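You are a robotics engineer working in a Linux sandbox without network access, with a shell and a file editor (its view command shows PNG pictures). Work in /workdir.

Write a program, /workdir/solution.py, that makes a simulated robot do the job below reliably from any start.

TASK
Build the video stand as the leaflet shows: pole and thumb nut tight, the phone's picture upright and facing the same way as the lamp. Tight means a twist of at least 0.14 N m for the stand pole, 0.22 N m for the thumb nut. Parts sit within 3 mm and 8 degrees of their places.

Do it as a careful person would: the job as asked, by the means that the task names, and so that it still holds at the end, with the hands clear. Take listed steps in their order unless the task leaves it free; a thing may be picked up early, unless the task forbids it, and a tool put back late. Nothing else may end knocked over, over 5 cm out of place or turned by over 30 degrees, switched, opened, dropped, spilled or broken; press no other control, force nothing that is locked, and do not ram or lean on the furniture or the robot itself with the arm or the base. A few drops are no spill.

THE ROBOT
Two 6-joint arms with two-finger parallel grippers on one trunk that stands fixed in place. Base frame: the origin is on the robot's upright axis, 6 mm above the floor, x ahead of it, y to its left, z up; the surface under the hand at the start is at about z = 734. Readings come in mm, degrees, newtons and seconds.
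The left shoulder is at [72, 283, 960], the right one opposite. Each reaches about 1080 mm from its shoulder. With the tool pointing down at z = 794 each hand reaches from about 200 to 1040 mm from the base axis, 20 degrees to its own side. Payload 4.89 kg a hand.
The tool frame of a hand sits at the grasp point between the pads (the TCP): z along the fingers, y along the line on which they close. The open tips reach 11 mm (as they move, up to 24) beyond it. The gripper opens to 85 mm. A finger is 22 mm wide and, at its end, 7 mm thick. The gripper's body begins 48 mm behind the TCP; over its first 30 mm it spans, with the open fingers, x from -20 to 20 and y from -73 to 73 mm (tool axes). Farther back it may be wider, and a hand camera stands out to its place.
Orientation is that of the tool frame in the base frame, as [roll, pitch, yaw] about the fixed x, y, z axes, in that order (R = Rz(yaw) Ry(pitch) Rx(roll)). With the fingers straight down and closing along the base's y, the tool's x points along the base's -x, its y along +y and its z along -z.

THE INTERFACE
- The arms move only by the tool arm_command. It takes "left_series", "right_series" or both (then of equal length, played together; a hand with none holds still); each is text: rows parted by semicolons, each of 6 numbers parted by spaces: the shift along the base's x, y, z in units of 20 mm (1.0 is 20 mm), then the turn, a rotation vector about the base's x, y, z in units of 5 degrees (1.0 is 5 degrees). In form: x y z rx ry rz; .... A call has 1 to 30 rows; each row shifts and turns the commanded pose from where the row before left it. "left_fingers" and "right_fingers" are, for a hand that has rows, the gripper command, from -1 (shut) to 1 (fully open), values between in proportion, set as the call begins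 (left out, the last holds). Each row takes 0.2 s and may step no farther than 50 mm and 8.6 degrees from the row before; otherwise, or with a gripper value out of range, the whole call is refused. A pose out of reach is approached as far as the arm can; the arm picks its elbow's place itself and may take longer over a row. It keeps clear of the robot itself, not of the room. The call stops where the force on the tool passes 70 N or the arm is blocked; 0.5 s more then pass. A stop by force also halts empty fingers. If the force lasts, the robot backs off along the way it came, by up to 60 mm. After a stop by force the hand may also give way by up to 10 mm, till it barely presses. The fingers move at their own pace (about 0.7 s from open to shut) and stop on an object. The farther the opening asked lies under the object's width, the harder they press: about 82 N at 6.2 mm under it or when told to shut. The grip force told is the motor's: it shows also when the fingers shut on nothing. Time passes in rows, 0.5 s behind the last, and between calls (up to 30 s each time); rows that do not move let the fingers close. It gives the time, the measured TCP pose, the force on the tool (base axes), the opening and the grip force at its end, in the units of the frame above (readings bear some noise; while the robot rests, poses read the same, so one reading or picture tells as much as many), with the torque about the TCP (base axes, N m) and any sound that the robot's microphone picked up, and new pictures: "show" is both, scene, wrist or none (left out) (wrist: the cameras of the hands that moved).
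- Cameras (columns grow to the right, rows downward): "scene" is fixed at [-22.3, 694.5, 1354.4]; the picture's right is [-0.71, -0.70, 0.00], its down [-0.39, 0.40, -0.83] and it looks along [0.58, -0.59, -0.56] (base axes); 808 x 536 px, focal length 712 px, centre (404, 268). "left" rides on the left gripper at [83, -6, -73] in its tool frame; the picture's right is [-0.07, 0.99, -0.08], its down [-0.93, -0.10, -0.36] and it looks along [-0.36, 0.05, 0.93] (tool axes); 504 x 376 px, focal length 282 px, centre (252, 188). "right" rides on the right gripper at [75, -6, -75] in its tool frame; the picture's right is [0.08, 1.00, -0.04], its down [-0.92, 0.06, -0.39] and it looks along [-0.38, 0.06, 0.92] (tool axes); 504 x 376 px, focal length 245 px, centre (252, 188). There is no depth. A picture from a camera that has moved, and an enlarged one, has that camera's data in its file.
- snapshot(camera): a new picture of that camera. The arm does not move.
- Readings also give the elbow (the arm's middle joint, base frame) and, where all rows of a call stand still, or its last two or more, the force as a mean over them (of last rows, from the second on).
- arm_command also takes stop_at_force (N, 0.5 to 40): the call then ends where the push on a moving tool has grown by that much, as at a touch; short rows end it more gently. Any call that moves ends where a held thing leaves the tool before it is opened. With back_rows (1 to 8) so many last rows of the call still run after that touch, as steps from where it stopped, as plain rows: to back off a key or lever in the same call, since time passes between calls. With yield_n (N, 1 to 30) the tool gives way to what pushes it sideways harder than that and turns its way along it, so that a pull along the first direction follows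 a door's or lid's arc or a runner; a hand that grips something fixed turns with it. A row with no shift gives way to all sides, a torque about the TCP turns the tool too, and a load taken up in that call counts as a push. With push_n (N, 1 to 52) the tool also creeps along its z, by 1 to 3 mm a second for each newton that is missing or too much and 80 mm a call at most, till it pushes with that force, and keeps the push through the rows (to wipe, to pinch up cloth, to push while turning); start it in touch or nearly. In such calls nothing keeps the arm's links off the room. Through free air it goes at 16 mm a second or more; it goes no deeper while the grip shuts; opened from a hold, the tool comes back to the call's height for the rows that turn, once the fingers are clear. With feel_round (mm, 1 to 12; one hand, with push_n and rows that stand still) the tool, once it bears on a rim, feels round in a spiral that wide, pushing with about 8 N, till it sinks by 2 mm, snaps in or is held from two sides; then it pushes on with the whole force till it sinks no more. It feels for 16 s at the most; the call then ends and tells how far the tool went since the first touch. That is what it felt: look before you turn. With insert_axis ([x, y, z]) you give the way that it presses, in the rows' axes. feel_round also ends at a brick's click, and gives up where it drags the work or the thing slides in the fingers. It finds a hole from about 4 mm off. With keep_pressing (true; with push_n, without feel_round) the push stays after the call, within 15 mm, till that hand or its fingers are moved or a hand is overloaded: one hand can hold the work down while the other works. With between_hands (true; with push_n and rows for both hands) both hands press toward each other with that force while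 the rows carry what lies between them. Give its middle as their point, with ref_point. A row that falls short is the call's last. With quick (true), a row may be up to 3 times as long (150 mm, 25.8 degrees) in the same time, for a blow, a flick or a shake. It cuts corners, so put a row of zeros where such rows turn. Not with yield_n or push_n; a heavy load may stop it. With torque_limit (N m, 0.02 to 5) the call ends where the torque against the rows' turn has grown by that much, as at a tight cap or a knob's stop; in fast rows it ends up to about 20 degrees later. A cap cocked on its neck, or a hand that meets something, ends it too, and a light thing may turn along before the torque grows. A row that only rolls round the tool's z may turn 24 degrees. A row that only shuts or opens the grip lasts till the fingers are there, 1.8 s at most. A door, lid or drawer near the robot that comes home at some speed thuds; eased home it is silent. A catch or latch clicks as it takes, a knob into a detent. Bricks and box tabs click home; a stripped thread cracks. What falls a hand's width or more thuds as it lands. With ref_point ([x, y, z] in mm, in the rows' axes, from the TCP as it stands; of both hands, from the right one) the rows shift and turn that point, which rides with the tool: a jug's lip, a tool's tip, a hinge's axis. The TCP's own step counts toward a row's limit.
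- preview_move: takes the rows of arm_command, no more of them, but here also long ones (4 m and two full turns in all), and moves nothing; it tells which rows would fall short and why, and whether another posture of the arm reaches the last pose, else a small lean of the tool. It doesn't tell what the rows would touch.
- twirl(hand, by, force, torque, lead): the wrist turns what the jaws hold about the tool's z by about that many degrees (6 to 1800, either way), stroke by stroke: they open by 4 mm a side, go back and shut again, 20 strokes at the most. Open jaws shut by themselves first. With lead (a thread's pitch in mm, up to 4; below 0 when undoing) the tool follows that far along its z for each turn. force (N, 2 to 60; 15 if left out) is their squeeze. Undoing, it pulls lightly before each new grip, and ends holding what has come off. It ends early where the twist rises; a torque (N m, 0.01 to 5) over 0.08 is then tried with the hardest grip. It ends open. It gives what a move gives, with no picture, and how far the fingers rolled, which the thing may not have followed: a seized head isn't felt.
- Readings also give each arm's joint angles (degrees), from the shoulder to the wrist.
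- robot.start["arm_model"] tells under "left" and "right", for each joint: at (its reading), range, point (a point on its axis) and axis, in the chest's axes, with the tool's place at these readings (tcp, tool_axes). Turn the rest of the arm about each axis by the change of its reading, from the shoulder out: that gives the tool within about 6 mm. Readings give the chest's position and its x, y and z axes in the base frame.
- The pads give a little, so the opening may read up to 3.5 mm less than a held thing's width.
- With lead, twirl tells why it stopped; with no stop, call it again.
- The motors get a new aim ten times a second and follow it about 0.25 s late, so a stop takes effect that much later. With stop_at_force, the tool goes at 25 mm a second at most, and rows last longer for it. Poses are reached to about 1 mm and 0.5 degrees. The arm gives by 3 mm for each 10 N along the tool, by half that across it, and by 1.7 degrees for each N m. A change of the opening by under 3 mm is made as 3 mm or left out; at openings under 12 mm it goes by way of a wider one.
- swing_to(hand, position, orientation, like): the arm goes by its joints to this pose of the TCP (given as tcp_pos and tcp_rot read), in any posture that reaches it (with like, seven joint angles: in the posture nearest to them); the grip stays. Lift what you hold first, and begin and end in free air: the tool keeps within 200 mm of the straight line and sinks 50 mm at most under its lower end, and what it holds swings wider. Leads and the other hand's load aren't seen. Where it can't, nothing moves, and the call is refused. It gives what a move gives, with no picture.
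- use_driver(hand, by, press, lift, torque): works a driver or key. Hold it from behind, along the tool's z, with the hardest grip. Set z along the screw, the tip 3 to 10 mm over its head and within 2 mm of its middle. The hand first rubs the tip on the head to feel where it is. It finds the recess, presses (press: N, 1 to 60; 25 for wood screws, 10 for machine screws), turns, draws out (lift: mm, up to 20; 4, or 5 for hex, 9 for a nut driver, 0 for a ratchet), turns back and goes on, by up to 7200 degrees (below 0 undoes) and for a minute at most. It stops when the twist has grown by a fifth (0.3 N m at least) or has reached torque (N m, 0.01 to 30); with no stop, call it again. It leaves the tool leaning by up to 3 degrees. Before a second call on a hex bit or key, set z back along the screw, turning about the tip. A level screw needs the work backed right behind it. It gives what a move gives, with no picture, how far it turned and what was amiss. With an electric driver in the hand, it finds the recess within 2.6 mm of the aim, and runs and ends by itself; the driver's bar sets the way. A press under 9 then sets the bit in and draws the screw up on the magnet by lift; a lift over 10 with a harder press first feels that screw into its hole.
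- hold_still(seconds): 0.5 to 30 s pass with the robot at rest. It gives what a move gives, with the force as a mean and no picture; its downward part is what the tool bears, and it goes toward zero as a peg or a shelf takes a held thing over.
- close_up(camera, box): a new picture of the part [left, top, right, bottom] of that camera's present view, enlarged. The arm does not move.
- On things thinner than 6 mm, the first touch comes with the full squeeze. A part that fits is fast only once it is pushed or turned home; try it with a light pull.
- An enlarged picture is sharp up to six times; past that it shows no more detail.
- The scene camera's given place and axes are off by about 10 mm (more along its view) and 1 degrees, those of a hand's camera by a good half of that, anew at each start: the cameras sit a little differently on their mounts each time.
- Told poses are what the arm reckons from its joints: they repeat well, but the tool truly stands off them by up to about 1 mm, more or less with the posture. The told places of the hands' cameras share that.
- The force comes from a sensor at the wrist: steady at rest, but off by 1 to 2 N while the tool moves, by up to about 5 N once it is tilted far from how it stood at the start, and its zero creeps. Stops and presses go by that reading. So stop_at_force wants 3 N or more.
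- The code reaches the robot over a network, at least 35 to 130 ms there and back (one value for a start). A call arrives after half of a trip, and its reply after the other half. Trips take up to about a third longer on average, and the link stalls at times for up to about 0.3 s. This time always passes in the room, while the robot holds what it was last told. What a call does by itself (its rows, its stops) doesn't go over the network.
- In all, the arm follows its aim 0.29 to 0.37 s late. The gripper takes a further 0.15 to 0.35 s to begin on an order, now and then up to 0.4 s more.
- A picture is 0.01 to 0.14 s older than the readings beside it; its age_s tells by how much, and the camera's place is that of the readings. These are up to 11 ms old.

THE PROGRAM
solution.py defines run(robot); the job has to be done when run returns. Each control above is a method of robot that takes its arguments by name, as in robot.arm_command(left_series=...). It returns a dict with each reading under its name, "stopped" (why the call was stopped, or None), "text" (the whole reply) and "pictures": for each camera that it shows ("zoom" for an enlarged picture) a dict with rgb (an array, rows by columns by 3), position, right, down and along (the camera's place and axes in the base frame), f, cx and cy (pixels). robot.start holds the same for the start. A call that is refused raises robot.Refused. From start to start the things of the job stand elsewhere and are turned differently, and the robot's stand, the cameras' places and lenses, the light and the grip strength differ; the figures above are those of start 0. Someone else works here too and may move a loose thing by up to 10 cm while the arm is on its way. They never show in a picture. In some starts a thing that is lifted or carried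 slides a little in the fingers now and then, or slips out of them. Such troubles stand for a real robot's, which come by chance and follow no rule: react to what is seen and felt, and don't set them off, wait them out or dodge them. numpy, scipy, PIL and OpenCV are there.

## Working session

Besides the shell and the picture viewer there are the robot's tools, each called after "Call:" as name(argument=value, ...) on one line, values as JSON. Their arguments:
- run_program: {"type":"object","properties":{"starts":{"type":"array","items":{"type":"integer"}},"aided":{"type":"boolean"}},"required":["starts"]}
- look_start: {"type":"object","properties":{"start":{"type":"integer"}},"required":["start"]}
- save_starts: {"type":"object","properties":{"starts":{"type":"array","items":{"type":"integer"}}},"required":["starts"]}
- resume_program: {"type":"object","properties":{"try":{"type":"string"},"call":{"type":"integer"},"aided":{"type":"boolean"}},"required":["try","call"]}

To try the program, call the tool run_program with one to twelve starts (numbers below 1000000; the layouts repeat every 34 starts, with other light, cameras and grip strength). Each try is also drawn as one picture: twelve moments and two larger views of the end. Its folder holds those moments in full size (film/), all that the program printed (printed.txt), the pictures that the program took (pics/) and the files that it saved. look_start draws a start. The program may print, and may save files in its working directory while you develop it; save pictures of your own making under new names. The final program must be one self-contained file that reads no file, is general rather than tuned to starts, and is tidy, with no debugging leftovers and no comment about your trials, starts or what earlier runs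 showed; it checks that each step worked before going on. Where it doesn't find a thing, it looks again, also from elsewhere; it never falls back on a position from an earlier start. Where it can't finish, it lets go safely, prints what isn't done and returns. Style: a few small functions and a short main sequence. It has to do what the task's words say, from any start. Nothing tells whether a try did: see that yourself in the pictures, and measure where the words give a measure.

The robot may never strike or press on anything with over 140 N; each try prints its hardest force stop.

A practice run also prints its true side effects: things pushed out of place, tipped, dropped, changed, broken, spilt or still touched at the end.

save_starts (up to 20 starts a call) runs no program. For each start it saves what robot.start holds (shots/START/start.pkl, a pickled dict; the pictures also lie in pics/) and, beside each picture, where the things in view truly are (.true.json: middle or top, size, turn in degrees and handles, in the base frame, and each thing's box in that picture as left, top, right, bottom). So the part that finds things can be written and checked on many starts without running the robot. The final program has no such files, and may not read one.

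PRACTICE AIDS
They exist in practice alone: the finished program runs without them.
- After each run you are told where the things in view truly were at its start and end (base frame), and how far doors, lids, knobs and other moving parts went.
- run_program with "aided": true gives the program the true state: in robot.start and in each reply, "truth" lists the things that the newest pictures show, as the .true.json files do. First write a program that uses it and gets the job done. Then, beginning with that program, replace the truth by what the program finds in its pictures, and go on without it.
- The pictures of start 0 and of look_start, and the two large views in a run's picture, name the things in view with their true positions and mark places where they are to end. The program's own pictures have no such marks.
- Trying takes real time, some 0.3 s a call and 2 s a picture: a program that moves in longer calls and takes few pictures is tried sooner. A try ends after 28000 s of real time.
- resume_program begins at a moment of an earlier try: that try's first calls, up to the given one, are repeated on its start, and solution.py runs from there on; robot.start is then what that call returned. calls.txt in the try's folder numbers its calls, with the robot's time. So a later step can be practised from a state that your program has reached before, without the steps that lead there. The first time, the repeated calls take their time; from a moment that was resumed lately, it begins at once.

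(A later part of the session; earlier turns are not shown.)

```bash
cd /workdir && ls && ls src dev tools && wc -l src/*.py && cat build.sh
```

```text
build.sh
dev
pics
runs
shots
solution.py
src
start0
tools
view
dev:
base0.py
board.py
board2.py
cal0.py
core.py
dims.pkl
dims.py
exp.py
exp_common.py
fake.py
final_v1.py
final_v2.py
geo0.py
hooks.py
main_survey.py
main_x.py
main_y.py
main_z.py
mc.py
off.py
par.sh
r115.py
r115b.py
r115c.py
r115d.py
r181.py
rebuild.py
rec
routes792.pkl
state_r181.pkl
t1.py
t2.py
t3.py
t3.sh
t4.py
t6.py
t7.py
t8.py
t9.py
t_13.py
t_cov.py
t_dbg.py
t_hop.py
t_links.py
t_lock.py
t_nut.py
t_nw.py
t_nw2.py
t_par.py
t_ph.py
t_shove.py
t_sv.py
t_ws.py
t_yaw.py
t_yaw2.py
t_yaw3.py
t_yaw4.py
trace.py

src:
a_geometry.py
b_parts.py
c_arm.py
d_vision.py
e_bench.py
f_search.py
g_plan.py
h_handle.py
i_main.py

tools:
ed.py
endsheet.py
grid.py
inhand.py
leaf.py
lg.sh
mont.py
room.py
sheet2.py
show.py
truth.py
watch.py
zooms.py
  198 src/a_geometry.py
  153 src/b_parts.py
  176 src/c_arm.py
  283 src/d_vision.py
  189 src/e_bench.py
  226 src/f_search.py
  187 src/g_plan.py
  240 src/h_handle.py
  190 src/i_main.py
 1842 total
#!/bin/bash
# build.sh            -> final program;  build.sh dev [main]  -> with logging hooks (and another main)
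cd /workdir
python - "$@" <<'PY'
import sys,glob
files=sorted(glob.glob('src/*.py'))
core="\n\n\n".join(open(f).read().strip("\n") for f in files)+"\n"
open('dev/core.py','w').write(core+"\n\n"+open('dev/hooks.py').read())
out=core
if len(sys.argv)>1:
    for f in ['dev/hooks.py']+[f'dev/{n}.py' for n in sys.argv[2:]]: out+="\n\n"+open(f).read()
open('solution.py','w').write(out)
compile(out,'solution.py','exec')
PY
python -c "import runpy; runpy.run_path('/workdir/solution.py')['run']" || echo BUILD BROKEN
[(581887, 11), (321089, 27), (197175, 9), (527699, 19), (540568, 2), (604600, 12), (20153, 25), (115290, 30), (283429, 5), (181431, 7), (253548, 10), (372090, 28), (640058, 8), (168712, 4), (51924, 6), (463715, 23), (441553, 29), (192124, 24), (244735, 3), (457691, 17), (603794, 22), (215824, 26), (63873, 21), (487049, 33), (609212, 0), (155738, 18), (569316, 20), (245957, 1), (1172, 16), (527081, 13), (138462, 14), (456499, 15), (495343, 31)]
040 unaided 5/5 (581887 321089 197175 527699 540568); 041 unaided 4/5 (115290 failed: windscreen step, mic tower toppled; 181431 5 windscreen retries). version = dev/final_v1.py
v2 (mend, at_goal room, draw_down) built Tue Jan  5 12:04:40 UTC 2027
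```

```bash
cd /workdir && cat src/h_handle.py
```

```text
# ---------------------------------------------------------------- handling the parts

HOVER = 26          # how far over its seat's rim a part is measured; it may have slid down in the fingers
TOUCH = 4           # the force at which a lowered part counts as resting
SNUG = 0.08         # the twist, in N m, that tells that a thread is run down
PITCH = 1.25
WRIST_END = 155     # how far the wrist may roll


def let_go(arm, distance=APPROACH):
    arm.load = None
    arm.fingers(wide_enough(arm.opening))
    arm.move(arm.aim @ pose(-Z * distance), step=10)


def skim(arm, gap):
    """Feels a little way down for what lies under the finger tips, and stays that far above it."""
    arm.move(pose(-Z * (gap + 6)) @ arm.aim, step=1, stop_at_force=TOUCH)
    arm.move(pose(Z * gap) @ arm.tool)


def close_on(part, plan):
    arm = plan.arm
    arm.fingers(plan.width - plan.grip.squeeze)
    if part.kind is not WINDSCREEN and not max(plan.width - 4.5, 1) < arm.opening < plan.width + 2:
        let_go(arm)
        raise Setback(f"the fingers missed the {part.name}")
    arm.take(part, plan.hold)


def grasp(bench, part, plan):
    arm, tool = plan.arm, part.pose @ inv(plan.hold)
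    bench.set_fingers(arm, plan.opening)
    bench.go(arm, tool @ pose(-Z * APPROACH))
    seen, view = replace(part), bench.close_view(arm, part.middle, 2 * part.shape.radius + 30)
    score, = fit([[seen]], [view], bench.things(), (3, 2, 1.5), level=[seen])
    if score < 0.7 * LIKELY or norm(view.project(seen.middle) - view.project(part.middle)) * view.grain > 4:
        raise Setback(f"the {part.name} is no longer where it was")
    arm.reach(tool @ pose(-Z * (APPROACH - 6)))
    arm.move(arm.aim @ pose(Z * (APPROACH - 6)), stop_at_force=8)
    if not arm.near(tool):
        arm.move(tool @ pose(-Z * APPROACH))
        raise Setback(f"the fingers met something beside the {part.name}")
    if plan.grip.flush:
        skim(arm, 0.4 + (tip_reach(arm.opening) - tip_reach(plan.width)) * tool[2, 2])
        plan.hold = inv(arm.tool) @ part.pose
    close_on(part, plan)


def pick_up(bench, part, plan):
    bench.park(bench.other(plan.arm))
    grasp(bench, part, plan)
    on_stand = bench.height(part.pose[:3, 3]) > 50
    way_out = part.pose[:3, 2] if angle_between(part.pose[:3, 2], Z) < (35 if on_stand else 11.5) else Z
    plan.arm.move(pose(way_out * max(25, part.kind.depth + 8)) @ plan.arm.aim, step=5, stop_at_force=8)


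def hover(bench, arm, target, depth):
    """Brings the held part over the target, and the other hand's camera to where it sees it from another side."""
    part = arm.load
    bench.go(arm, pose(Z * (depth + HOVER)) @ target @ inv(arm.hold))
    low = part.shape.cloud[(part.shape.cloud[:, 2] < 11) & (np.abs(part.shape.cloud[:, 0]) < 40)]
    for share in 0.55, 0.35, 0.15:
        if go_and_see(bench, bench.other(arm), put(part.frame, thinned(low, 60)), [arm.eye], (68, 55), 270, share):
            break


def measure(bench, arm, *groups):
    """Measures how the part sits in the hand, and the groups of things under it, with both hands' cameras.

    The part may have slid or swung between the pads, but it can't lean towards one of them. Gives the views.
    """
    part, others = arm.load, bench.things()
    views = [bench.close_view(each, part.pose[:3, 3] - HOVER / 2 * Z, 1.2 * part.shape.radius + 75) for each in bench.arms]
    downhill, locked = unit(arm.tool[:3, 1] * arm.tool[2, 1] - Z), np.cross(arm.tool[:3, 1], part.pose[:3, 2])
    taken = arm.tool @ arm.first_hold

    def worth(guess):
        score, = fit([[guess]], views, others, ROUNDS[1:], locked=locked)
        return score - (norm((guess.pose - taken)[:3, 3]) + angle_between(guess.pose[:3, 2], taken[:3, 2])) / 500
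    seen = max([replace(part)] + [replace(part, pose=pose(downhill * slide) @ taken) for slide in range(0, 25, 6)], key=worth)
    if min(fit([[seen], *groups], views, others, ROUNDS[1:] + (1, 1), level=bench.parts, locked=locked)) < 0.7 * LIKELY:
        raise Setback(f"the {part.name} and its place don't look as they should")
    part.pose, arm.hold = seen.pose, inv(arm.tool) @ seen.pose
    return views


def lower(arm, target, depth):
    """Lowers the held part straight onto the target; gives how far above that it came to rest."""
    above = pose(Z * (depth + 4)) @ target @ inv(arm.hold)
    arm.reach(above, step=5, stop_at_force=2 * TOUCH)
    if arm.near(above):
        arm.move(pose(-Z * (depth + 7)) @ arm.aim, step=1.5, stop_at_force=TOUCH)
    return (arm.load.pose - target)[2, 3]


def set_down(bench, arm, target):
    part = arm.load
    hover(bench, arm, target, 10)
    with suppress(Setback):
        measure(bench, arm)
    lower(arm, target, 10)
    let_go(arm)
    part.pose = target


def shove(bench, part, arm, tool, shift):
    bench.park(bench.other(arm))
    bench.set_fingers(arm, 0)
    bench.go(arm, tool @ pose(-Z * APPROACH))
    if not arm.move(tool, stop_at_force=8):
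        if part.kind is DIFFUSER:
            skim(arm, 0.8)
        arm.move(pose(shift) @ arm.aim, step=5, stop_at_force=8)
        part.pose = pose((arm.tool - tool)[:3, 3] * (1, 1, 0) - 5 * unit(shift)) @ part.pose
        arm.move(tool, step=20)
    arm.move(tool @ pose(-Z * APPROACH), step=10)
    arm.barred.append(arm.aim)


def hand_over(bench, part, first, second):
    pick_up(bench, part, first)
    bench.go(first.arm, first.target @ inv(first.hold))
    bench.set_fingers(second.arm, second.opening)
    bench.go(second.arm, part.pose @ inv(second.hold) @ pose(-Z * 2 * APPROACH))
    measure(bench, first.arm)
    grasp(bench, part, second)
    let_go(first.arm, 2 * APPROACH)


def catch_thread(bench, arm, slack):
    """Presses the held part onto its thread and turns it about its own axis.

    Tells whether a light pull is then held back, or loads the hand beyond the slack force that it felt in free air.
    """
    def clockwise(angle):
        return [turned(arm.aim, -Z * turn, arm.load.middle) for turn in np.linspace(0, angle, int(abs(angle)) // 8 + 2)]
    bench.park(bench.other(arm))
    arm.follow(clockwise(min(0, WRIST_END - 180 - arm.roll)))
    arm.follow(clockwise(180), push_n=6, torque_limit=SNUG)
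    arm.ease()
    rest = arm.aim
    arm.move(pose(Z * 4.5) @ rest, step=1)
    if caught := arm.force[2] < slack - 2.5 or (arm.tool - rest)[2, 3] < 1:
        arm.move(rest, step=1)
    return caught


def insert(bench, plan):
    """Puts the held part into its seat and lets go, or starts it on its thread; gives the plan back.

    Where the part lands on the rim, it is measured again and tried a little to the sides; the round holder, whose turn
    shows only at its peg, is tried a little turned instead.
    """
    arm, part = plan.arm, plan.arm.load
    depth = part.kind.depth * part.size
    on_parent, across = inv(part.parent.pose) @ plan.target, 1.3 * plan.hold[1, :3]
    shifts = [pose(shift) for shift in (0 * Z, 0 * Z, np.cross(across, Z), np.cross(Z, across), across, -across)]
    for nudge in [pose(turn=Z * turn) for turn in (0, 5, -5, 0, 10, -10)] if part.kind is HOLDER else shifts:
        hover(bench, arm, part.parent.pose @ on_parent, depth)
        views = measure(bench, arm, bench.stand(part.parent))
        if not part.kind.torque and 0 < likeness([part.parent], views, bench.things()) < LIKELY / 2:
            raise Setback(f"the {part.parent.name} is no longer where it was")
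        above, slack = arm.aim, arm.force[2]
        short = lower(arm, part.parent.pose @ on_parent @ nudge, depth)
        if short < 2.5 and not part.kind.torque:
            let_go(arm)
            return plan
        if short < depth + 2 and part.kind.torque and catch_thread(bench, arm, slack):
            return plan
        arm.move(pose(Z * (above - arm.aim)[2, 3]) @ arm.aim, step=8)
    raise Setback(f"the {part.name} did not go in")


def press_home(bench, part):
    """Pushes the part down onto its seat with the tips of the shut fingers."""
    top = part.seats()[0][:3, 3] + Z * (part.shape.corners[:, 2].max() * part.size + tip_reach(0))
    space, tools = Space(bench, bench.things(part)), [pose(top, Z * yaw) @ pose(turn=X * 180) for yaw in range(0, 360, 30)]
    arm, tool = min(product(bench.arms, tools), key=lambda way: strain(space, way[0], hand_shape(0), way[1], APPROACH))
    bench.set_fingers(arm, 0)
    bench.go(arm, pose(Z * APPROACH) @ tool)
    arm.move(pose(-Z * 5) @ tool, step=1.5, stop_at_force=TOUCH)
    arm.move(pose(Z * APPROACH) @ tool, step=10)


def on_axis(arm, part):
    """The tool's pose, turned as it is, for a deep grip on the part at the end of its thread."""
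    grip = part.kind.grips[0]
    level = (grip.point[2] - grip.depths[0]) * part.size + tip_reach(grip.width * part.size)
    return pose(part.seats()[0][:3, 3] + Z * level, Z * heading(arm.tool)) @ pose(turn=X * 180)


def run_down(bench, arm):
    """Spins the part between the fingers down its thread; tells whether it came to a stop."""
    for _ in range(4):
        if arm.read(bench.robot.twirl(hand=arm.side, by=1800, force=30, torque=SNUG, lead=PITCH))["stopped"]:
            return arm.opening > arm.grip
    return False


def tighten(part, plan, torque, push):
    """Grips hard and turns on in small steps, pressing so that the foot stays put; tells whether that torque was felt.

    It gives up once the fingers have slid so far down that they might rub on something else.
    """
    arm, level = plan.arm, on_axis(plan.arm, part)[2, 3]
    arm.move(pose(Z * (level + 2 - arm.tool[2, 3])) @ arm.aim @ pose(turn=Z * min(0, WRIST_END - 80 - arm.roll)))
    slack = arm.moment[2]
    close_on(part, plan)
    for _ in range(36):
        arm.follow([arm.aim @ pose(turn=Z * (2 if part.kind is NUT else 1))] * 2, push_n=push)
        tight, sunk = arm.moment[2] - slack > torque, arm.tool[2, 3] < level - 2.5
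        if tight or sunk:
            break
    arm.ease()
    arm.load = None
    return tight and not sunk


def screw_tight(bench, part, plan):
    """Sets the hand true to the thread, runs the part down, tightens it and lets go; tells whether it got tight."""
    arm, tight = plan.arm, False
    bench.park(bench.other(arm))
    let_go(arm, 0)
    arm.reach(pose(Z * (part.pose - part.seats()[0])[2, 3]) @ on_axis(arm, part))
    for margin, push in (2.2, 18), (2, 26), (1.65, 16), (1.5, 28), (1.25, 22):
        if not run_down(bench, arm) or (tight := tighten(part, plan, margin * part.kind.torque, push)):
            break
    let_go(arm)
    return tight


def sits(bench, part, views):
    """Whether the views show the part in a seat; if so, it counts as fitted."""
    score, _ = fit([[part], bench.stand(part.parent)], views, bench.things(), ROUNDS[2:] + (1,), level=[part.parent])
    seat = min(part.seats(), key=lambda seat: norm(turn_between(seat, part.pose)))
    part.fitted = score > 0.7 * LIKELY and alike(part.pose, seat, 2.5, 30) and angle_between(part.pose[:3, 2], Z) < 6
    if part.fitted:
        part.pose = seat if part.kind is BAR else part.seats()[0]
    return part.fitted
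```

```bash
cd /workdir && cat src/i_main.py && cat src/b_parts.py
```

```text
# ---------------------------------------------------------------- the job

def neighbours(bench, part, within):
    """The loose parts near this one, the nearest first."""
    gaps = {thing: thing.shape.gap(put(inv(thing.frame) @ part.frame, part.shape.cloud)).min()
            for thing in bench.things(bench.board, bench.leaflet, part) if not thing.fitted}
    return sorted((thing for thing in gaps if gaps[thing] < within), key=gaps.get)


def move_away(bench, part, upright=False):
    """Sets the part down at a roomy place; tells whether there was a way."""
    locate(bench, part)
    if plan := moving_plan(bench, part, np.eye(4) if upright else part.pose):
        pick_up(bench, part, plan)
        set_down(bench, plan.arm, plan.target)
    return bool(plan)


def rearrange(bench, part, seats):
    """Lays the part down so that it can be taken better; if it can't be taken at all, moves a near neighbour or shoves it."""
    if part.pose[2, 2] < -0.8:
        plan = first_of(moving_plan(bench, part, pose(turn=axis * 90)) for axis in (X, -X, Y, -Y))
    else:
        plan = first_of(staging_plan(bench, part, seats, attitude) for attitude in (np.eye(4), part.pose))
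    if not plan or Space(bench, bench.things(part)).beside(hand_shape(plan.opening), part.pose @ inv(plan.hold)) < 3:
        plan = moving_plan(bench, part, part.pose) or plan
    if plan:
        pick_up(bench, part, plan)
        set_down(bench, plan.arm, plan.target)
    elif not any(move_away(bench, thing) for thing in neighbours(bench, part, 70)):
        if not (way := shoving_plan(bench, part)):
            raise Setback(f"no grip on the {part.name} is within reach")
        shove(bench, part, *way)


def clear_foot(bench):
    """Moves the loose parts away that lie so near the foot that the bar would shut them in."""
    foot, _, bar, *_ = bench.parts
    for thing in neighbours(bench, foot, 22):
        if thing is not bar:
            move_away(bench, thing)


def fetch(bench, part):
    """Gets the part into a hand so that it can be fitted, laying it better first where needed, and gives that plan."""
    for _ in range(4):
        seats = roomiest(bench, part) if part.kind is BAR else part.seats()
        if plan := direct_plan(bench, part, seats):
            pick_up(bench, part, plan)
            return plan
        if (part.kind.symmetry > 90 or part.pose[2, 2] < -0.5) and (relay := relay_plans(bench, part, seats)):
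            hand_over(bench, part, *relay)
            return relay[1]
        rearrange(bench, part, seats)
        locate(bench, part)
    raise Setback(f"the {part.name} can't be taken the way it has to go in")


def put_aside(bench):
    """Lays down what the hands still hold, upright or as it lay; at worst right under where it is."""
    for arm in filter(lambda arm: arm.busy, bench.arms):
        part, space = arm.load, Space(bench, bench.things(arm.load))
        tools = [place @ inv(arm.hold) for attitude in (np.eye(4), arm.source) for place in free_places(bench, part, attitude)]
        for tool in sorted(tools, key=lambda tool: lean(tool) / 10 + strain(space, arm, arm.hand, tool, 25))[:4]:
            with suppress(Setback):
                set_down(bench, arm, tool @ arm.hold)
            if not arm.busy:
                break
        else:
            arm.move(pose(-Z * bench.height(arm.tool[:3, 3])) @ arm.aim, step=5, stop_at_force=TOUCH)
            let_go(arm)


def regrip(bench, part):
    """Takes hold of a part that is partly in its seat already, and gives the plan for that."""
    seat = part.seats()[0]
    part.pose = pose(part.middle - replace(part, pose=seat).middle) @ seat
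    if not (plan := direct_plan(bench, part, [seat])):
        raise Setback(f"no grip on the {part.name} is within reach")
    grasp(bench, part, plan)
    return plan


def draw_down(bench, part):
    """Takes a soft part that sits askew by its sides and draws it onto its seat."""
    arm = regrip(bench, part).arm
    arm.move(pose(-Z * 3) @ part.seats()[0] @ inv(arm.hold), step=1.5, stop_at_force=TOUCH)
    let_go(arm)


def over_seat(part):
    offset = min((part.middle - replace(part, pose=seat).middle for seat in part.seats()), key=norm)
    return norm(offset[:2]) < 7 and abs(offset[2]) < part.kind.depth + 2


def inspect(bench, part):
    """Whether the part sits in its place, wherever the work on it has pushed the stand."""
    locate_stand(bench)
    part.pose = part.seats()[0]
    return sits(bench, part, close_views(bench, part))


def fit_part(bench, part):
    """One try at fitting the part, from wherever it is; tells whether it worked. What clings to its seat is never lifted."""
    views = locate(bench, part)
    begun = over_seat(part)
    if part.kind.torque:
        plan = regrip(bench, part) if begun else insert(bench, fetch(bench, part))
        return screw_tight(bench, part, plan) and inspect(bench, part)
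    if begun and sits(bench, part, views):
        return True
    if part.kind is not WINDSCREEN:
        insert(bench, fetch(bench, part))
        return sits(bench, part, [bench.close_view(arm, part.middle, 2 * part.shape.radius + 40) for arm in bench.arms])
    if begun:
        draw_down(bench, part)
    else:
        insert(bench, fetch(bench, part))
    press_home(bench, part)
    return inspect(bench, part)


def lowest_askew(bench, part):
    """The lowest of the parts that have left their seats, from this one down to the bar, or None."""
    if part.kind in (FOOT, POLE, BAR) or inspect(bench, part):
        return None
    return lowest_askew(bench, part.parent) or part


def take_down(bench, part):
    for _ in range(3):
        with suppress(Setback):
            put_aside(bench)
            if move_away(bench, part, upright=True):
                return
    raise Setback(f"the {part.name} can't be taken off")


def mend(bench, top):
    """Makes sure that the part still sits in its place; what has been knocked askew is taken apart and fitted anew."""
    built = [part for part in bench.parts if part.fitted]
    if lowest := lowest_askew(bench, top):
        print(f"The {lowest.name} has left its place.")
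        tower = [lowest]
        for part in built:
            tower += [part] if part.parent in tower else []
        locate_tower(bench, tower)
        for part in tower[:0:-1]:
            take_down(bench, part)
        for part in tower:
            install(bench, part)


def install(bench, part):
    """Fits the part, or makes sure that it still sits in its place."""
    part.fitted = False
    for arm in bench.arms:
        arm.barred.clear()
    for _ in range(10):
        try:
            if any(arm.busy for arm in bench.arms):
                put_aside(bench)
                mend(bench, part.parent)
            locate_stand(bench)
            if part.kind is BAR:
                clear_foot(bench)
            if fit_part(bench, part):
                return print(f"The {part.name} is in its place.")
            print(f"Trying again: the {part.name} is not fast in its place.")
        except (Setback, bench.robot.Refused) as setback:
            if part.pose is None or not part.parent.fitted:
                raise
            print(f"Trying again: {setback}.")
    raise Setback(f"the {part.name} could not be fitted")


def run(robot):
    bench = Bench(robot)
    topmost = [part for part in bench.parts if not part.kind.torque and all(other.parent is not part for other in bench.parts)]
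    try:
        survey(bench)
        for part in bench.parts[1:] + topmost:
            install(bench, part)
        print("The video stand is built.")
    except Exception as trouble:
        print(f"Stopped: {trouble}. Not fitted:", ", ".join(part.name for part in bench.parts if not part.fitted))
        with suppress(Setback):
            put_aside(bench)
    for arm in 2 * bench.arms:
        bench.park(arm)
# ---------------------------------------------------------------- the parts
# Each model has its origin under its middle or peg, z up and -y to the front. All of a set share one size factor.

DARK, PALE, BEIGE, BLUE, RED, YELLOW, GREEN, ANY = range(8)
ROUND = 15      # the step in which a round part's turn about its own axis is tried
BOARD_HALF, BOARD_TOP = np.array([330, 150]), 12
PEG = box(5.9, 5.9, (0, 11))
BAR_SOCKETS = (-105, 0), (105, 0), (0, -48)
BOARD_SOCKETS = (-268, 90), (-178, 90), (-228, 5), (168, 5), (230, 5)


@dataclass(frozen=True)
class Grip:
    point: tuple            # lies between the pads
    width: float
    yaws: tuple             # lines on which the fingers may close; 0 is the part's x
    depths: tuple           # how far the tips may reach past the point, best first
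    squeeze: float = 8      # how far under the width the fingers are told to go
    roll: float = 0         # 90 where the fingers close along the part's z instead of its y
    flush: bool = False     # whether the tips then feel their way on down, to catch a thin edge


@dataclass(frozen=True)
class Kind:
    shape: Shape                # the colour of its first solid is what the search goes by
    symmetry: int = 360         # the turn about z after which it looks the same
    rests: tuple = ((0, 0),)    # the tilts about x and y in which it lies still
    grips: tuple = ()
    depth: float = 0            # how far it sinks into or over its seat
    torque: float = 0           # the N m from which it is tight, if it has a thread
    twins: tuple = ()           # turns about its middle after which it looks much the same
    crispness: float = 1        # how clearly its edges show


def rounded(x, y, z, radius):
    """A plate in the x-z plane with round corners."""
    cuts = radius * (1 - np.sin(np.radians([0, 30, 60, 90])))
    return np.vstack([box(x - a, y, (z[0] + b, z[1] - b)) for a, b in zip(cuts, cuts[::-1])])


ALL_ROUND = tuple(range(0, 180, ROUND))
ON_ANY_SIDE = (0, 0), (90, 0), (180, 0)

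BOARD = Kind(Shape(
    (BEIGE, box(*BOARD_HALF, (0, BOARD_TOP))), (ANY, rod((16, 12), (16, 24), at=(292, 5))),
    (ANY, box(23.5, 11.6, (12, 24), (232, -70))), (ANY, box(72.6, 11.8, (12, 26), (232, 94))),
    (ANY, box(36.5, 7, (12, 24), (168, -110))), *[(ANY, box(15.5, 15.5, (12, 23.5), at)) for at in BOARD_SOCKETS],
    *[(ANY, patch(7.3, 7.3, 23.5, at)) for at in BOARD_SOCKETS]))
BOARD_OUTLINE = Kind(Shape((BEIGE, np.r_[box(*BOARD_HALF, (5, 11.8)), box(*BOARD_HALF - 0.2, (5, 12))])))
LEAFLET = Kind(Shape(
    (RED, spot(9.7, 0.04, (105.5, 45.4))), (YELLOW, spot(9.7, 0.04, (167.5, 45.4))), (DARK, spot(34.2, 0, (105.5, 45.4))),
    (ANY, box(210, (0, 297), (-2, 0)))), rests=((60, 0),))
FOOT = Kind(Shape(
    (DARK, rod((58, 2), (58, 12), (54, 16))), (ANY, rod((4, 16), (4, 26), (3, 28)))), ROUND)
POLE = Kind(Shape(
    (DARK, rod((13.1, 22), (13.1, 50))), (PALE, rod((13, 0), (13, 22))), (PALE, rod((13, 50), (13, 58), (12, 59))),
    (ANY, rod((4, 59), (4, 80), (3, 81)))), ROUND, ((0, 0), (90, 0)),
    (Grip((0, 0, 38), 26, ALL_ROUND, (12, 6, 2), squeeze=26),), depth=10, torque=0.14)
BAR = Kind(Shape(
    (DARK, rounded(123, (0, 12), (-16, 16), 6)[:, [0, 2, 1]]), (DARK, box(10, (-38, -16), (0, 12))),
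    (ANY, box(10, (-58, -38), (0, 12))), (ANY, spot(4.2, 12)),
    *[(ANY, patch(half, half, 12, at)) for at in BAR_SOCKETS for half in (10, 7.2)]),
    grips=tuple(Grip((x, 0, 6), 32, (90,), (4, 2.5)) for x in (26, -26, 45, -45)), depth=22)
NUT = Kind(Shape(
    (RED, rod((15.9, 4), (15.9, 16))), (RED, rod((10, 0), (10, 4))), (ANY, spot(4.3, 16))), ROUND, (*ON_ANY_SIDE, (28, 0)),
    (Grip((0, 0, 10), 31, ALL_ROUND, (5, 3, 1), squeeze=31),), depth=10, torque=0.22, twins=(X * 180,))
RISER = Kind(Shape(
    (BLUE, box(10, 10, (11, 39.5))), (BLUE, PEG), (ANY, patch(7.25, 7.25, 39.5))), 90, ON_ANY_SIDE,
    (Grip((0, 0, 28), 20, (0, 90), (10, 5, 1)),), depth=11)
CRADLE = Kind(Shape(
    (DARK, box(70.4, 8.55, (11, 31.6))), (DARK, PEG), (DARK, patch(67.8, 6, 31.6))), 180, (*ON_ANY_SIDE, (50, 0), (0, 9)),
    (*[Grip((x, 0, 21.3), 17.1, (90,), (7, 3)) for x in (0, 20, -20)],
     *[Grip((x, 0, 21.3), 20.6, (90,), (6, 2), roll=90) for x in (30, -30, 45, -45)]), depth=11)
HOLDER = Kind(Shape(
    (RED, rod((14, 14), (14, 35), (8, 11))), (ANY, spot(11.9, 35)), (RED, box(5.4, 5.4, (1, 11))),
    (RED, np.r_[box(5.9, 4.9, (1, 11)), box(4.9, 5.9, (1, 11)), box(4.9, 4.9, (0, 11))])), 90, (*ON_ANY_SIDE, (60, 0), (44, 44)),
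    (Grip((0, 0, 25), 28, ALL_ROUND, (9, 5, 2)),), depth=11, twins=(Z * 22, Z * 45, Z * 68))
LAMP = Kind(Shape(
    (DARK, box(21, (6, 23.7), (14, 40))), (DARK, box(35, 6, (14, 60))), (DARK, box(35, (-13, 23.7), (11, 14))),
    (DARK, PEG), (DARK, patch(19.6, (7.4, 22.5), 40)), (PALE, box(29.3, (-6.02, -5.99), (17.5, 57.5))),
    *[(DARK, box(4, (-13, -10.5), (14, 60), (x, 0))) for x in (31, -31)],
    *[(DARK, box(1.7, (-10.5, -6), (14, 58), (x, 0))) for x in (33.3, -33.3)]),
    rests=((0, 0), (21, 0), (-31, 0), (93, 0), (-90, 0), (-131, 0), (180, 0), (0, 21), (0, -21), (0, 90), (0, -90)),
    grips=(Grip((0, 0, 40), 70, (0,), (10, 5, 0)), Grip((0, 0, 52), 12, (90,), (9,)),
           *[Grip((x, 0, 35.5), 49, (90,), (8, 4), roll=90) for x in (20, -20)]), depth=11)
MICROPHONE = Kind(Shape(
    (DARK, rod((10, 1), (10, 44))), (PALE, rod((10, 44), (10, 62), (8, 65)))), ROUND, ON_ANY_SIDE,
    (Grip((0, 0, 48), 20, ALL_ROUND, (10, 5, 1)),), depth=18)
BATTERY = Kind(Shape(
    (GREEN, np.r_[box(17.7, 5, (50, 57)), box(16.7, 6, (50, 57)), box(16.7, 5, (50, 58))]),
    (ANY, np.r_[box(17.7, 5, (0, 50)), box(16.7, 6, (0, 50))])), 180, (*ON_ANY_SIDE, (0, 90)),
    (Grip((0, 0, 46), 35.4, (0,), (6, 2, -1.5)), Grip((0, 0, 46), 12, (90,), (8, -1.5))), depth=24)
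DIFFUSER = Kind(Shape(
    (YELLOW, np.r_[box(31, 1.5, (3, 54)), box(28, 1.5, (0, 57))])), 180, ((0, 0), (90, 0)),
    (Grip((0, 0, 51), 3, (90,), (3,)), Grip((0, 0, 16), 62, (0,), (-2,), squeeze=5, flush=True)), depth=44)
WINDSCREEN = Kind(Shape(
    (YELLOW, rod((16.5, 0), (16.5, 29), (13, 34), (6, 37)))), ROUND, (*ON_ANY_SIDE, (28, 0)),
    (Grip((0, 0, 25), 33, ALL_ROUND, (8, 4), squeeze=4),), depth=26, crispness=0.7)
PHONE = Kind(Shape(
    (GREEN, rounded(66, 4.2, (0, 64), 7)), (ANY, box(62, (-4.22, -4.19), (3, 61)))), 360, ((0, 0), (90, 0), (-90, 0)),
    (Grip((0, 0, 50), 8.4, (90,), (10,), squeeze=5), *[Grip((x, 0, 32), 64, (90,), (2.5, 1), roll=90) for x in (40, -40)]),
    depth=14, twins=(Z * 180,))


@dataclass(eq=False)
class Thing:
    name: str
    kind: Kind
    parent: "Thing" = None      # what it is fitted to
    seat: tuple = None          # where its origin then lies on that
    play: int = 360             # the step of the turns about z in which it may sit there
    pose: np.ndarray = None     # None while its place is not known
    size: float = 1.0
    fitted: bool = False

    @property
    def shape(self):
        return self.kind.shape

    @property
    def frame(self):
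        """Takes points of the model to the base frame."""
        return self.pose * (self.size, self.size, self.size, 1)

    @property
    def middle(self):
        return put(self.frame, self.shape.middle)

    def seats(self):
        """All poses in which it sits properly on its parent."""
        return [self.parent.pose @ pose(np.multiply(self.seat, self.size), Z * turn) for turn in range(0, 360, self.play)]


def kit():
    """The parts in the leaflet's order."""
    foot = Thing("stand foot", FOOT, fitted=True)
    pole = Thing("stand pole", POLE, foot, (0, 0, 18.2), ROUND)
    bar = Thing("cross bar", BAR, pole, (0, 0, 59), ROUND)
    nut = Thing("thumb nut", NUT, pole, (0, 0, 71), ROUND)
    lamp_riser = Thing("lamp's riser", RISER, bar, (*BAR_SOCKETS[0], 1), 90)
    mic_riser = Thing("microphone's riser", RISER, bar, (*BAR_SOCKETS[1], 1), 90)
    cradle = Thing("phone cradle", CRADLE, bar, (*BAR_SOCKETS[2], 1), 180)
    holder = Thing("microphone holder", HOLDER, mic_riser, (0, 0, 28.5), 90)
    lamp = Thing("video lamp", LAMP, lamp_riser, (0, 0, 28.5))
    microphone = Thing("microphone", MICROPHONE, holder, (0, 0, 17), ROUND)
    diffuser = Thing("amber diffuser", DIFFUSER, lamp, (0, -8.3, 16), 180)
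    battery = Thing("lamp battery", BATTERY, lamp, (0, 15, 16), 180)
    windscreen = Thing("windscreen", WINDSCREEN, microphone, (0, 0, 38.5), ROUND)
    phone = Thing("demo phone", PHONE, cradle, (0, 0, 17.6))
    return [foot, pole, bar, nut, lamp_riser, mic_riser, cradle, holder, lamp, microphone, diffuser, battery,
            windscreen, phone]
```

```bash
cd /workdir && cat src/d_vision.py
```

```text
# ---------------------------------------------------------------- seeing

PICTURE = np.array([504, 376])
DIRECTIONS = 8


def ramp(value, low, high):
    return np.clip((value - low) / (high - low), 0, 1)


def graded(shares):
    return (shares * 200 - 100).astype(np.int8)


def colour_cast(image):
    """The colour of grey in a picture: that of its bright pixels, the yellowish ones aside."""
    pixels = image.reshape(-1, 3)[::7] + 1.0
    pixels = pixels[(pixels.sum(1) > np.median(pixels.sum(1)) * 0.8) & (pixels.max(1) < 250)]
    blueness = pixels[:, 2] / pixels.sum(1)
    grey = pixels[blueness > np.percentile(blueness, 60)]
    return np.median(grey / grey.mean(1, keepdims=True), axis=0)


def joined(first, second):
    """Two tiles one above the other, evened out in brightness along their seam."""
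    gain = np.sqrt(np.median((first[-1].sum(1) + 1.0) / (second[0].sum(1) + 1.0)))
    return np.vstack([first / gain, second * gain])


def in_sight(points, eye, bodies):
    """Whether each point is behind none of the bodies, given as (shape, frame)."""
    shown, rays = np.ones(len(points), bool), unit(points - eye)
    for shape, frame in bodies:
        middle = put(frame, shape.middle) - eye
        passing = shown & (middle @ middle - (rays @ middle) ** 2 < shape.radius ** 2)
        if passing.any():
            shown[passing] = ~shape.hides(put(inv(frame), (points - 1.5 * rays)[passing]), put(inv(frame), eye))
    return shown


class View:
    """A hand camera's picture, with the camera's place and both hands as they stood."""

    def __init__(self, arm, picture, image, distance, hands):
        self.arm, self.hands = arm, hands
        self.told, self.focal = camera_pose(picture), picture["f"]
        self.centre = np.array([picture["cx"], picture["cy"]]) - 0.5
        self.image = np.ascontiguousarray((image / arm.white).clip(0, 255).round(), np.uint8)
        self.grain = distance / self.focal      # mm for each pixel
        self.nudge = np.zeros(3)                # what is left of the camera's error in this one picture
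        self.blurred = lru_cache(maxsize=2)(partial(cv2.GaussianBlur, self.image, (0, 0)))

    @property
    def pose(self):
        return self.told @ self.arm.mount_error @ pose(self.nudge)

    @property
    def eye(self):
        return self.pose[:3, 3]

    def project(self, points):
        local = put(inv(self.pose), points)
        return local[..., :2] / np.maximum(local[..., 2:], 1) * self.focal + self.centre

    def frames(self, pixels):
        return ((pixels > 2) & (pixels < np.array(self.image.shape[1::-1]) - 3)).all(-1)

    def shows(self, points, others):
        """Whether the points are in the picture and not behind a hand or one of the other things."""
        bodies = self.hands + [(thing.shape, thing.frame) for thing in others]
        return self.frames(self.project(points)) & in_sight(points, self.eye, bodies)

    @cached_property
    def clear(self):
        """The pixels that the hands leave free."""
        rows, columns = np.mgrid[4:self.image.shape[0]:8, 4:self.image.shape[1]:8]
        rays = np.c_[(np.c_[columns.ravel(), rows.ravel()] - self.centre) / self.focal, np.ones(rows.size)]
        free = self.shows(put(self.pose, rays * self.grain * self.focal), []).reshape(rows.shape)
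        return cv2.resize(cv2.erode(free.astype(np.uint8), np.ones((3, 3))), self.image.shape[1::-1]) > 0

    @cached_property
    def colours(self):
        """For each of the parts' colours, how well each pixel has it, from -100 to 100."""
        hue, saturation, value = cv2.split(cv2.cvtColor(self.blurred(0.8) + np.float32(4), cv2.COLOR_RGB2HSV))
        value = value / np.percentile(value[::4, ::4], 85)

        def tint(middle, spread, least):
            off = np.abs((hue - middle + 180) % 360 - 180)
            return ramp(off, spread + 4, spread) * ramp(saturation, least - 0.06, least + 0.04) * ramp(value, 0.08, 0.16)
        tints = [tint(220, 20, 0.45), tint(-3, 19, 0.5), tint(44, 21, 0.4), tint(155, 40, 0.25)]
        plain = 1 - np.max(tints, axis=0)
        beige = tint(45, 35, 0.11) * ramp(value, 0.3, 0.45) * plain
        return np.stack([*map(graded, (ramp(value, 0.68, 0.48) * plain, ramp(value, 0.35, 0.55) * plain, beige, *tints))])

    @cached_property
    def evidence(self):
        """The colour maps and, after them, a map for each direction of how near an edge is; 0 where a hand is."""
        image = self.blurred(max(0.8, 0.5 / self.grain))
        slope_x, slope_y = (cv2.Sobel(image, cv2.CV_32F, *order, scale=0.25) for order in ((1, 0), (0, 1)))
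        scale, width = max(1, 0.6 / self.grain) / (image.mean(2) + 40), 2 * round(1.5 / self.grain) + 1
        maps = list(self.colours)
        for angle in np.arange(DIRECTIONS) * np.pi / DIRECTIONS:
            slope = cv2.addWeighted(slope_x, np.cos(angle), slope_y, np.sin(angle), 0)
            power = np.einsum("ijk,ijk->ij", slope, slope)
            aligned = power / (np.einsum("ijk,ijk->ij", slope_x, slope_x) + np.einsum("ijk,ijk->ij", slope_y, slope_y) + 1)
            strength = aligned ** 3 * power / (power + (0.2 / scale) ** 2)
            maps.append(graded(cv2.blur(cv2.dilate(strength, np.ones((width, width))), (width, width))))
        return np.stack(maps) * self.clear

    def sample(self, layers, pixels):
        columns, rows = np.moveaxis(pixels.round().astype(int), -1, 0)
        _, height, width = self.evidence.shape
        return self.evidence[layers, rows.clip(0, height - 1), columns.clip(0, width - 1)] * self.frames(pixels)

    def unexplained(self, colour, points, others):
        """Whether each point shows the colour where none of the other things would give it."""
        known = np.zeros(self.image.shape[:2], np.uint8)
        for thing in filter(self.covers, others):
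            for own, hull in zip(thing.shape.colours, thing.shape.hulls):
                if own in (colour, ANY):
                    corners = self.project(put(thing.frame, hull.points)).clip(-1e4, 1e4).round().astype(np.int32)
                    cv2.fillConvexPoly(known, cv2.convexHull(corners), 1)
        pixels = self.project(points)
        known = ndimage.map_coordinates(cv2.dilate(known, np.ones((7, 7))), pixels.T[::-1], order=0)
        return (self.sample(colour, pixels) > 0) & (known == 0)

    def agreement(self, thing, places, origin):
        """A quick score for the thing, shifted from the origin to each of the places."""
        eye, shifts = put(inv(thing.frame), self.eye), (self.project(places) - self.project(origin))[:, None]
        (edges, across, _), (skin, colours) = thing.shape.seen_edges(eye, 110), thing.shape.seen_skin(eye, 70)
        pixels = self.project(put(thing.frame, edges))
        right, down = (self.project(put(thing.frame, edges + across)) - pixels).T
        directions = ANY + np.round(np.arctan2(down, right) / np.pi * DIRECTIONS).astype(int) % DIRECTIONS
        return sum(self.sample(layers, at + shifts).sum(1) / max(1, len(layers))
                   for layers, at in [(directions, pixels), (colours, self.project(put(thing.frame, skin)))])

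    def has(self, colours, pixels):
        """How well each pixel has its colour, from 0 to 1."""
        columns, rows = np.moveaxis(pixels.round().astype(int), -1, 0)
        _, height, width = self.colours.shape
        return self.colours[colours % ANY, rows.clip(0, height - 1), columns.clip(0, width - 1)] / 200 + 0.5

    def nearest_edges(self, points, across, colours, reach):
        """For points on a model's edges: how far off the pictured edge is, and how much it counts."""
        reach = max(reach, 3 * self.grain)
        steps, stride = np.linspace(-reach, reach, 25), reach / 12 / self.grain
        pixels = self.project(points[:, None] + across[:, None] * steps[:, None]).astype(np.float32)
        profile = cv2.remap(self.blurred(max(0.7, round(0.6 * stride, 1))), pixels, None, cv2.INTER_CUBIC,
                            borderMode=cv2.BORDER_REPLICATE).astype(float)
        slope = norm(profile[:, 2:] - profile[:, :-2], axis=2) / min(1, stride)
        before, here, after = slope[:, :-2], slope[:, 1:-1], slope[:, 2:]
        contrast = (here / (profile[:, 2:-2].mean(2) + 40)) ** 2
        weights = ((here >= before) & (here > after)) * contrast / (contrast + 0.06)
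        weights *= np.exp(-(1.5 * steps[2:-2] / reach) ** 2)
        aside = unit(pixels[:, -1:] - pixels[:, :1]) * (2 + stride)
        within, beyond = (self.has(colours[:, None], pixels[:, 2:-2] + way * aside) for way in (-1, 1))
        weights *= np.where(colours[:, None] == ANY, 0.7, (0.1 + 0.9 * within) * (1 - 0.7 * beyond * (colours[:, None] != PALE)))
        best = np.arange(len(points)), weights.argmax(1)
        between = np.clip(0.5 * (before - after)[best] / ((before - 2 * here + after)[best] - 1e-6), -1, 1)
        return steps[best[1] + 2] + between * reach / 12, weights[best]

    def outline(self, thing, others, reach):
        """The thing's edge points that show here and the way across each, with what nearest_edges tells about them."""
        points, across, colours = thing.shape.seen_edges(put(inv(thing.frame), self.eye), 700)
        points, across = put(thing.frame, points), across @ thing.pose[:3, :3].T
        shown = self.shows(points, [other for other in others if other.name != thing.name])
        if not shown.any():
            return np.zeros((0, 3)), np.zeros((0, 3)), np.zeros(0), np.zeros(0)
        return (points[shown], across[shown], *self.nearest_edges(points[shown], across[shown], colours[shown], reach))

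    def covers(self, thing):
        """The share of the thing that lies within the picture."""
        return self.frames(self.project(put(thing.frame, thinned(thing.shape.cloud, 80)))).mean()


def fit(groups, views, others, reaches, calibrate=False, level=(), locked=0 * Z):
    """Moves each group of things as one until their edges lie on the pictured ones, in ever finer rounds.

    The first thing of a group counts most; if it is among the level ones, the group keeps its tilt. The first group
    doesn't turn about the locked axis. With calibrate, the cameras' mounts and the size of the very first thing are
    found as well. Gives each group's likeness.
    """
    arms = list(dict.fromkeys(view.arm for view in views))
    sizes = [6] * len(groups) + [3] * len(views) + [6] * len(arms) + [1]
    keys = [id(item) for item in (*groups, *views, *arms)] + ["size"]
    slots = dict(zip(keys, np.split(np.arange(sum(sizes)), np.cumsum(sizes))))

    def motion(points, across, pivot):
        return np.c_[across, np.radians(np.cross(points - pivot, across))]

    for reach in reaches:
        blocks, offsets, weights = [np.zeros((0, sum(sizes)))], [[]], [[]]
        for view, group in product(views, groups):
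            for thing in filter(view.covers, group):
                points, across, offset, weight = view.outline(thing, others, reach)
                block, axes = np.zeros((len(points), sum(sizes))), view.pose[:3, :3]
                block[:, slots[id(group)]] = motion(points, across, group[0].middle)
                block[:, slots[id(view)]] = -across @ axes
                if calibrate:
                    block[:, slots[id(view.arm)]] = -motion(points, across, view.eye) @ np.kron(np.eye(2), axes)
                    block[:, -1] = (thing is groups[0][0]) * (across * (points - thing.pose[:3, 3])).sum(1) / 300
                blocks.append(block)
                offsets.append(offset)
                weights.append(weight * (1 if thing is group[0] else 0.15))
        stiffness, pull = np.full(sum(sizes), 0.02), np.zeros(sum(sizes))
        for view in views:
            stiffness[slots[id(view)]], pull[slots[id(view)]] = 8, -8 * view.nudge
        for group in groups:
            stiffness[slots[id(group)][3:5]] += 1e6 * (group[0] in level)
        stiffness = np.diag(stiffness)
        stiffness[3:6, 3:6] += 1e6 * np.outer(locked, locked)
        step = robust_step(np.vstack(blocks), np.concatenate(offsets), np.concatenate(weights), stiffness, pull, reach)
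        for group in groups:
            (shift, turn), pivot = step[slots[id(group)]].reshape(2, 3), group[0].middle
            for thing in group:
                thing.pose = pose(shift) @ turned(thing.pose, turn, pivot)
        for view in views:
            view.nudge = view.nudge + step[slots[id(view)]]
        for arm in arms:
            arm.mount_error = arm.mount_error @ pose(*step[slots[id(arm)]].reshape(2, 3))
        groups[0][0].size *= 1 + step[-1] / 300
    scores = [likeness(group, views, others) for group in groups]
    for view in views:
        view.nudge = np.zeros(3)
    return scores


def robust_step(jacobian, offsets, weights, stiffness, pull, reach):
    """Damped least squares that pays less and less heed to stray offsets."""
    step = np.zeros(len(stiffness))
    for spread in (0.8, 0.5, 0.3, 0.25, 0.25):
        weighted = jacobian.T * weights / (1 + ((offsets - jacobian @ step) / (spread * reach)) ** 2) ** 2
        step = np.linalg.solve(weighted @ jacobian + stiffness, weighted @ offsets + pull)
    return step


def likeness(group, views, others):
    """How well the pictures bear out the poses of these things, by their edges and colours, from 0 to 1."""
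    edges, colours = [], []
    for thing, view in product(group, views):
        if view.covers(thing):
            edges += list(view.outline(thing, others, 1.5)[3] / thing.kind.crispness)
            points, expected = thing.shape.seen_skin(put(inv(thing.frame), view.eye), 300)
            points = put(thing.frame, points)
            shown = view.shows(points, [other for other in others if other.name != thing.name])
            colours += list(view.has(expected[shown], view.project(points[shown])))
    return np.mean(edges) * np.mean(colours) if min(len(edges), len(colours)) > 15 else 0.0


def coloured(colour, views, grid):
    """Which points of the grid have the colour from most sides."""
    points = grid.reshape(-1, 3)
    left = np.arange(len(points))
    agree, differ = np.zeros((2, len(points)), np.int8)
    for view in views:
        votes = view.sample(colour, view.project(points[left]))
        agree[left] += votes > 0
        differ[left] += votes < 0
        left = left[differ[left] <= len(views) / 3]
    return ((agree >= 2) & (agree >= 1.5 * differ + 1)).reshape(grid.shape[:3])


def blobs(colour, views, grid, chosen, others):
    """Clumps of the chosen points whose colour the known things don't account for, largest first."""
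    fresh = np.zeros(chosen.shape, np.int8)
    fresh[chosen] = sum(view.unexplained(colour, grid[chosen], others).astype(int) for view in views)
    labels, points = ndimage.label(fresh >= 2)[0][fresh >= 2], grid[fresh >= 2]
    return sorted((points[labels == label] for label in np.unique(labels)), key=len, reverse=True)


def guesses(thing, tilt, views, places):
    """The thing at rest in this tilt, turned and placed in the two ways that match the pictures best, with scores."""
    anchor, middle, ranked = thing.shape.hulls[0].points.mean(0), places.mean(0), []
    upright = tilt[0] % 180 == 0 and tilt[1] == 0
    for yaw in range(0, thing.kind.symmetry if upright else 360, 5 if thing.shape.radius > 65 else ROUND):
        attitude = pose(turn=Z * yaw) @ pose(turn=(*tilt, 0))
        height = -put(attitude, thing.shape.corners - anchor)[:, 2].min() * thing.size * Z
        guess = replace(thing, pose=pose(middle + height) @ attitude @ pose(-anchor * thing.size))
        score = sum(view.agreement(guess, places + height, middle + height) for view in views) + np.zeros(len(places))
        ranked.append((score.max(), replace(thing, pose=pose(places[score.argmax()] - middle) @ guess.pose)))
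    return best_first(ranked)[:2]
```

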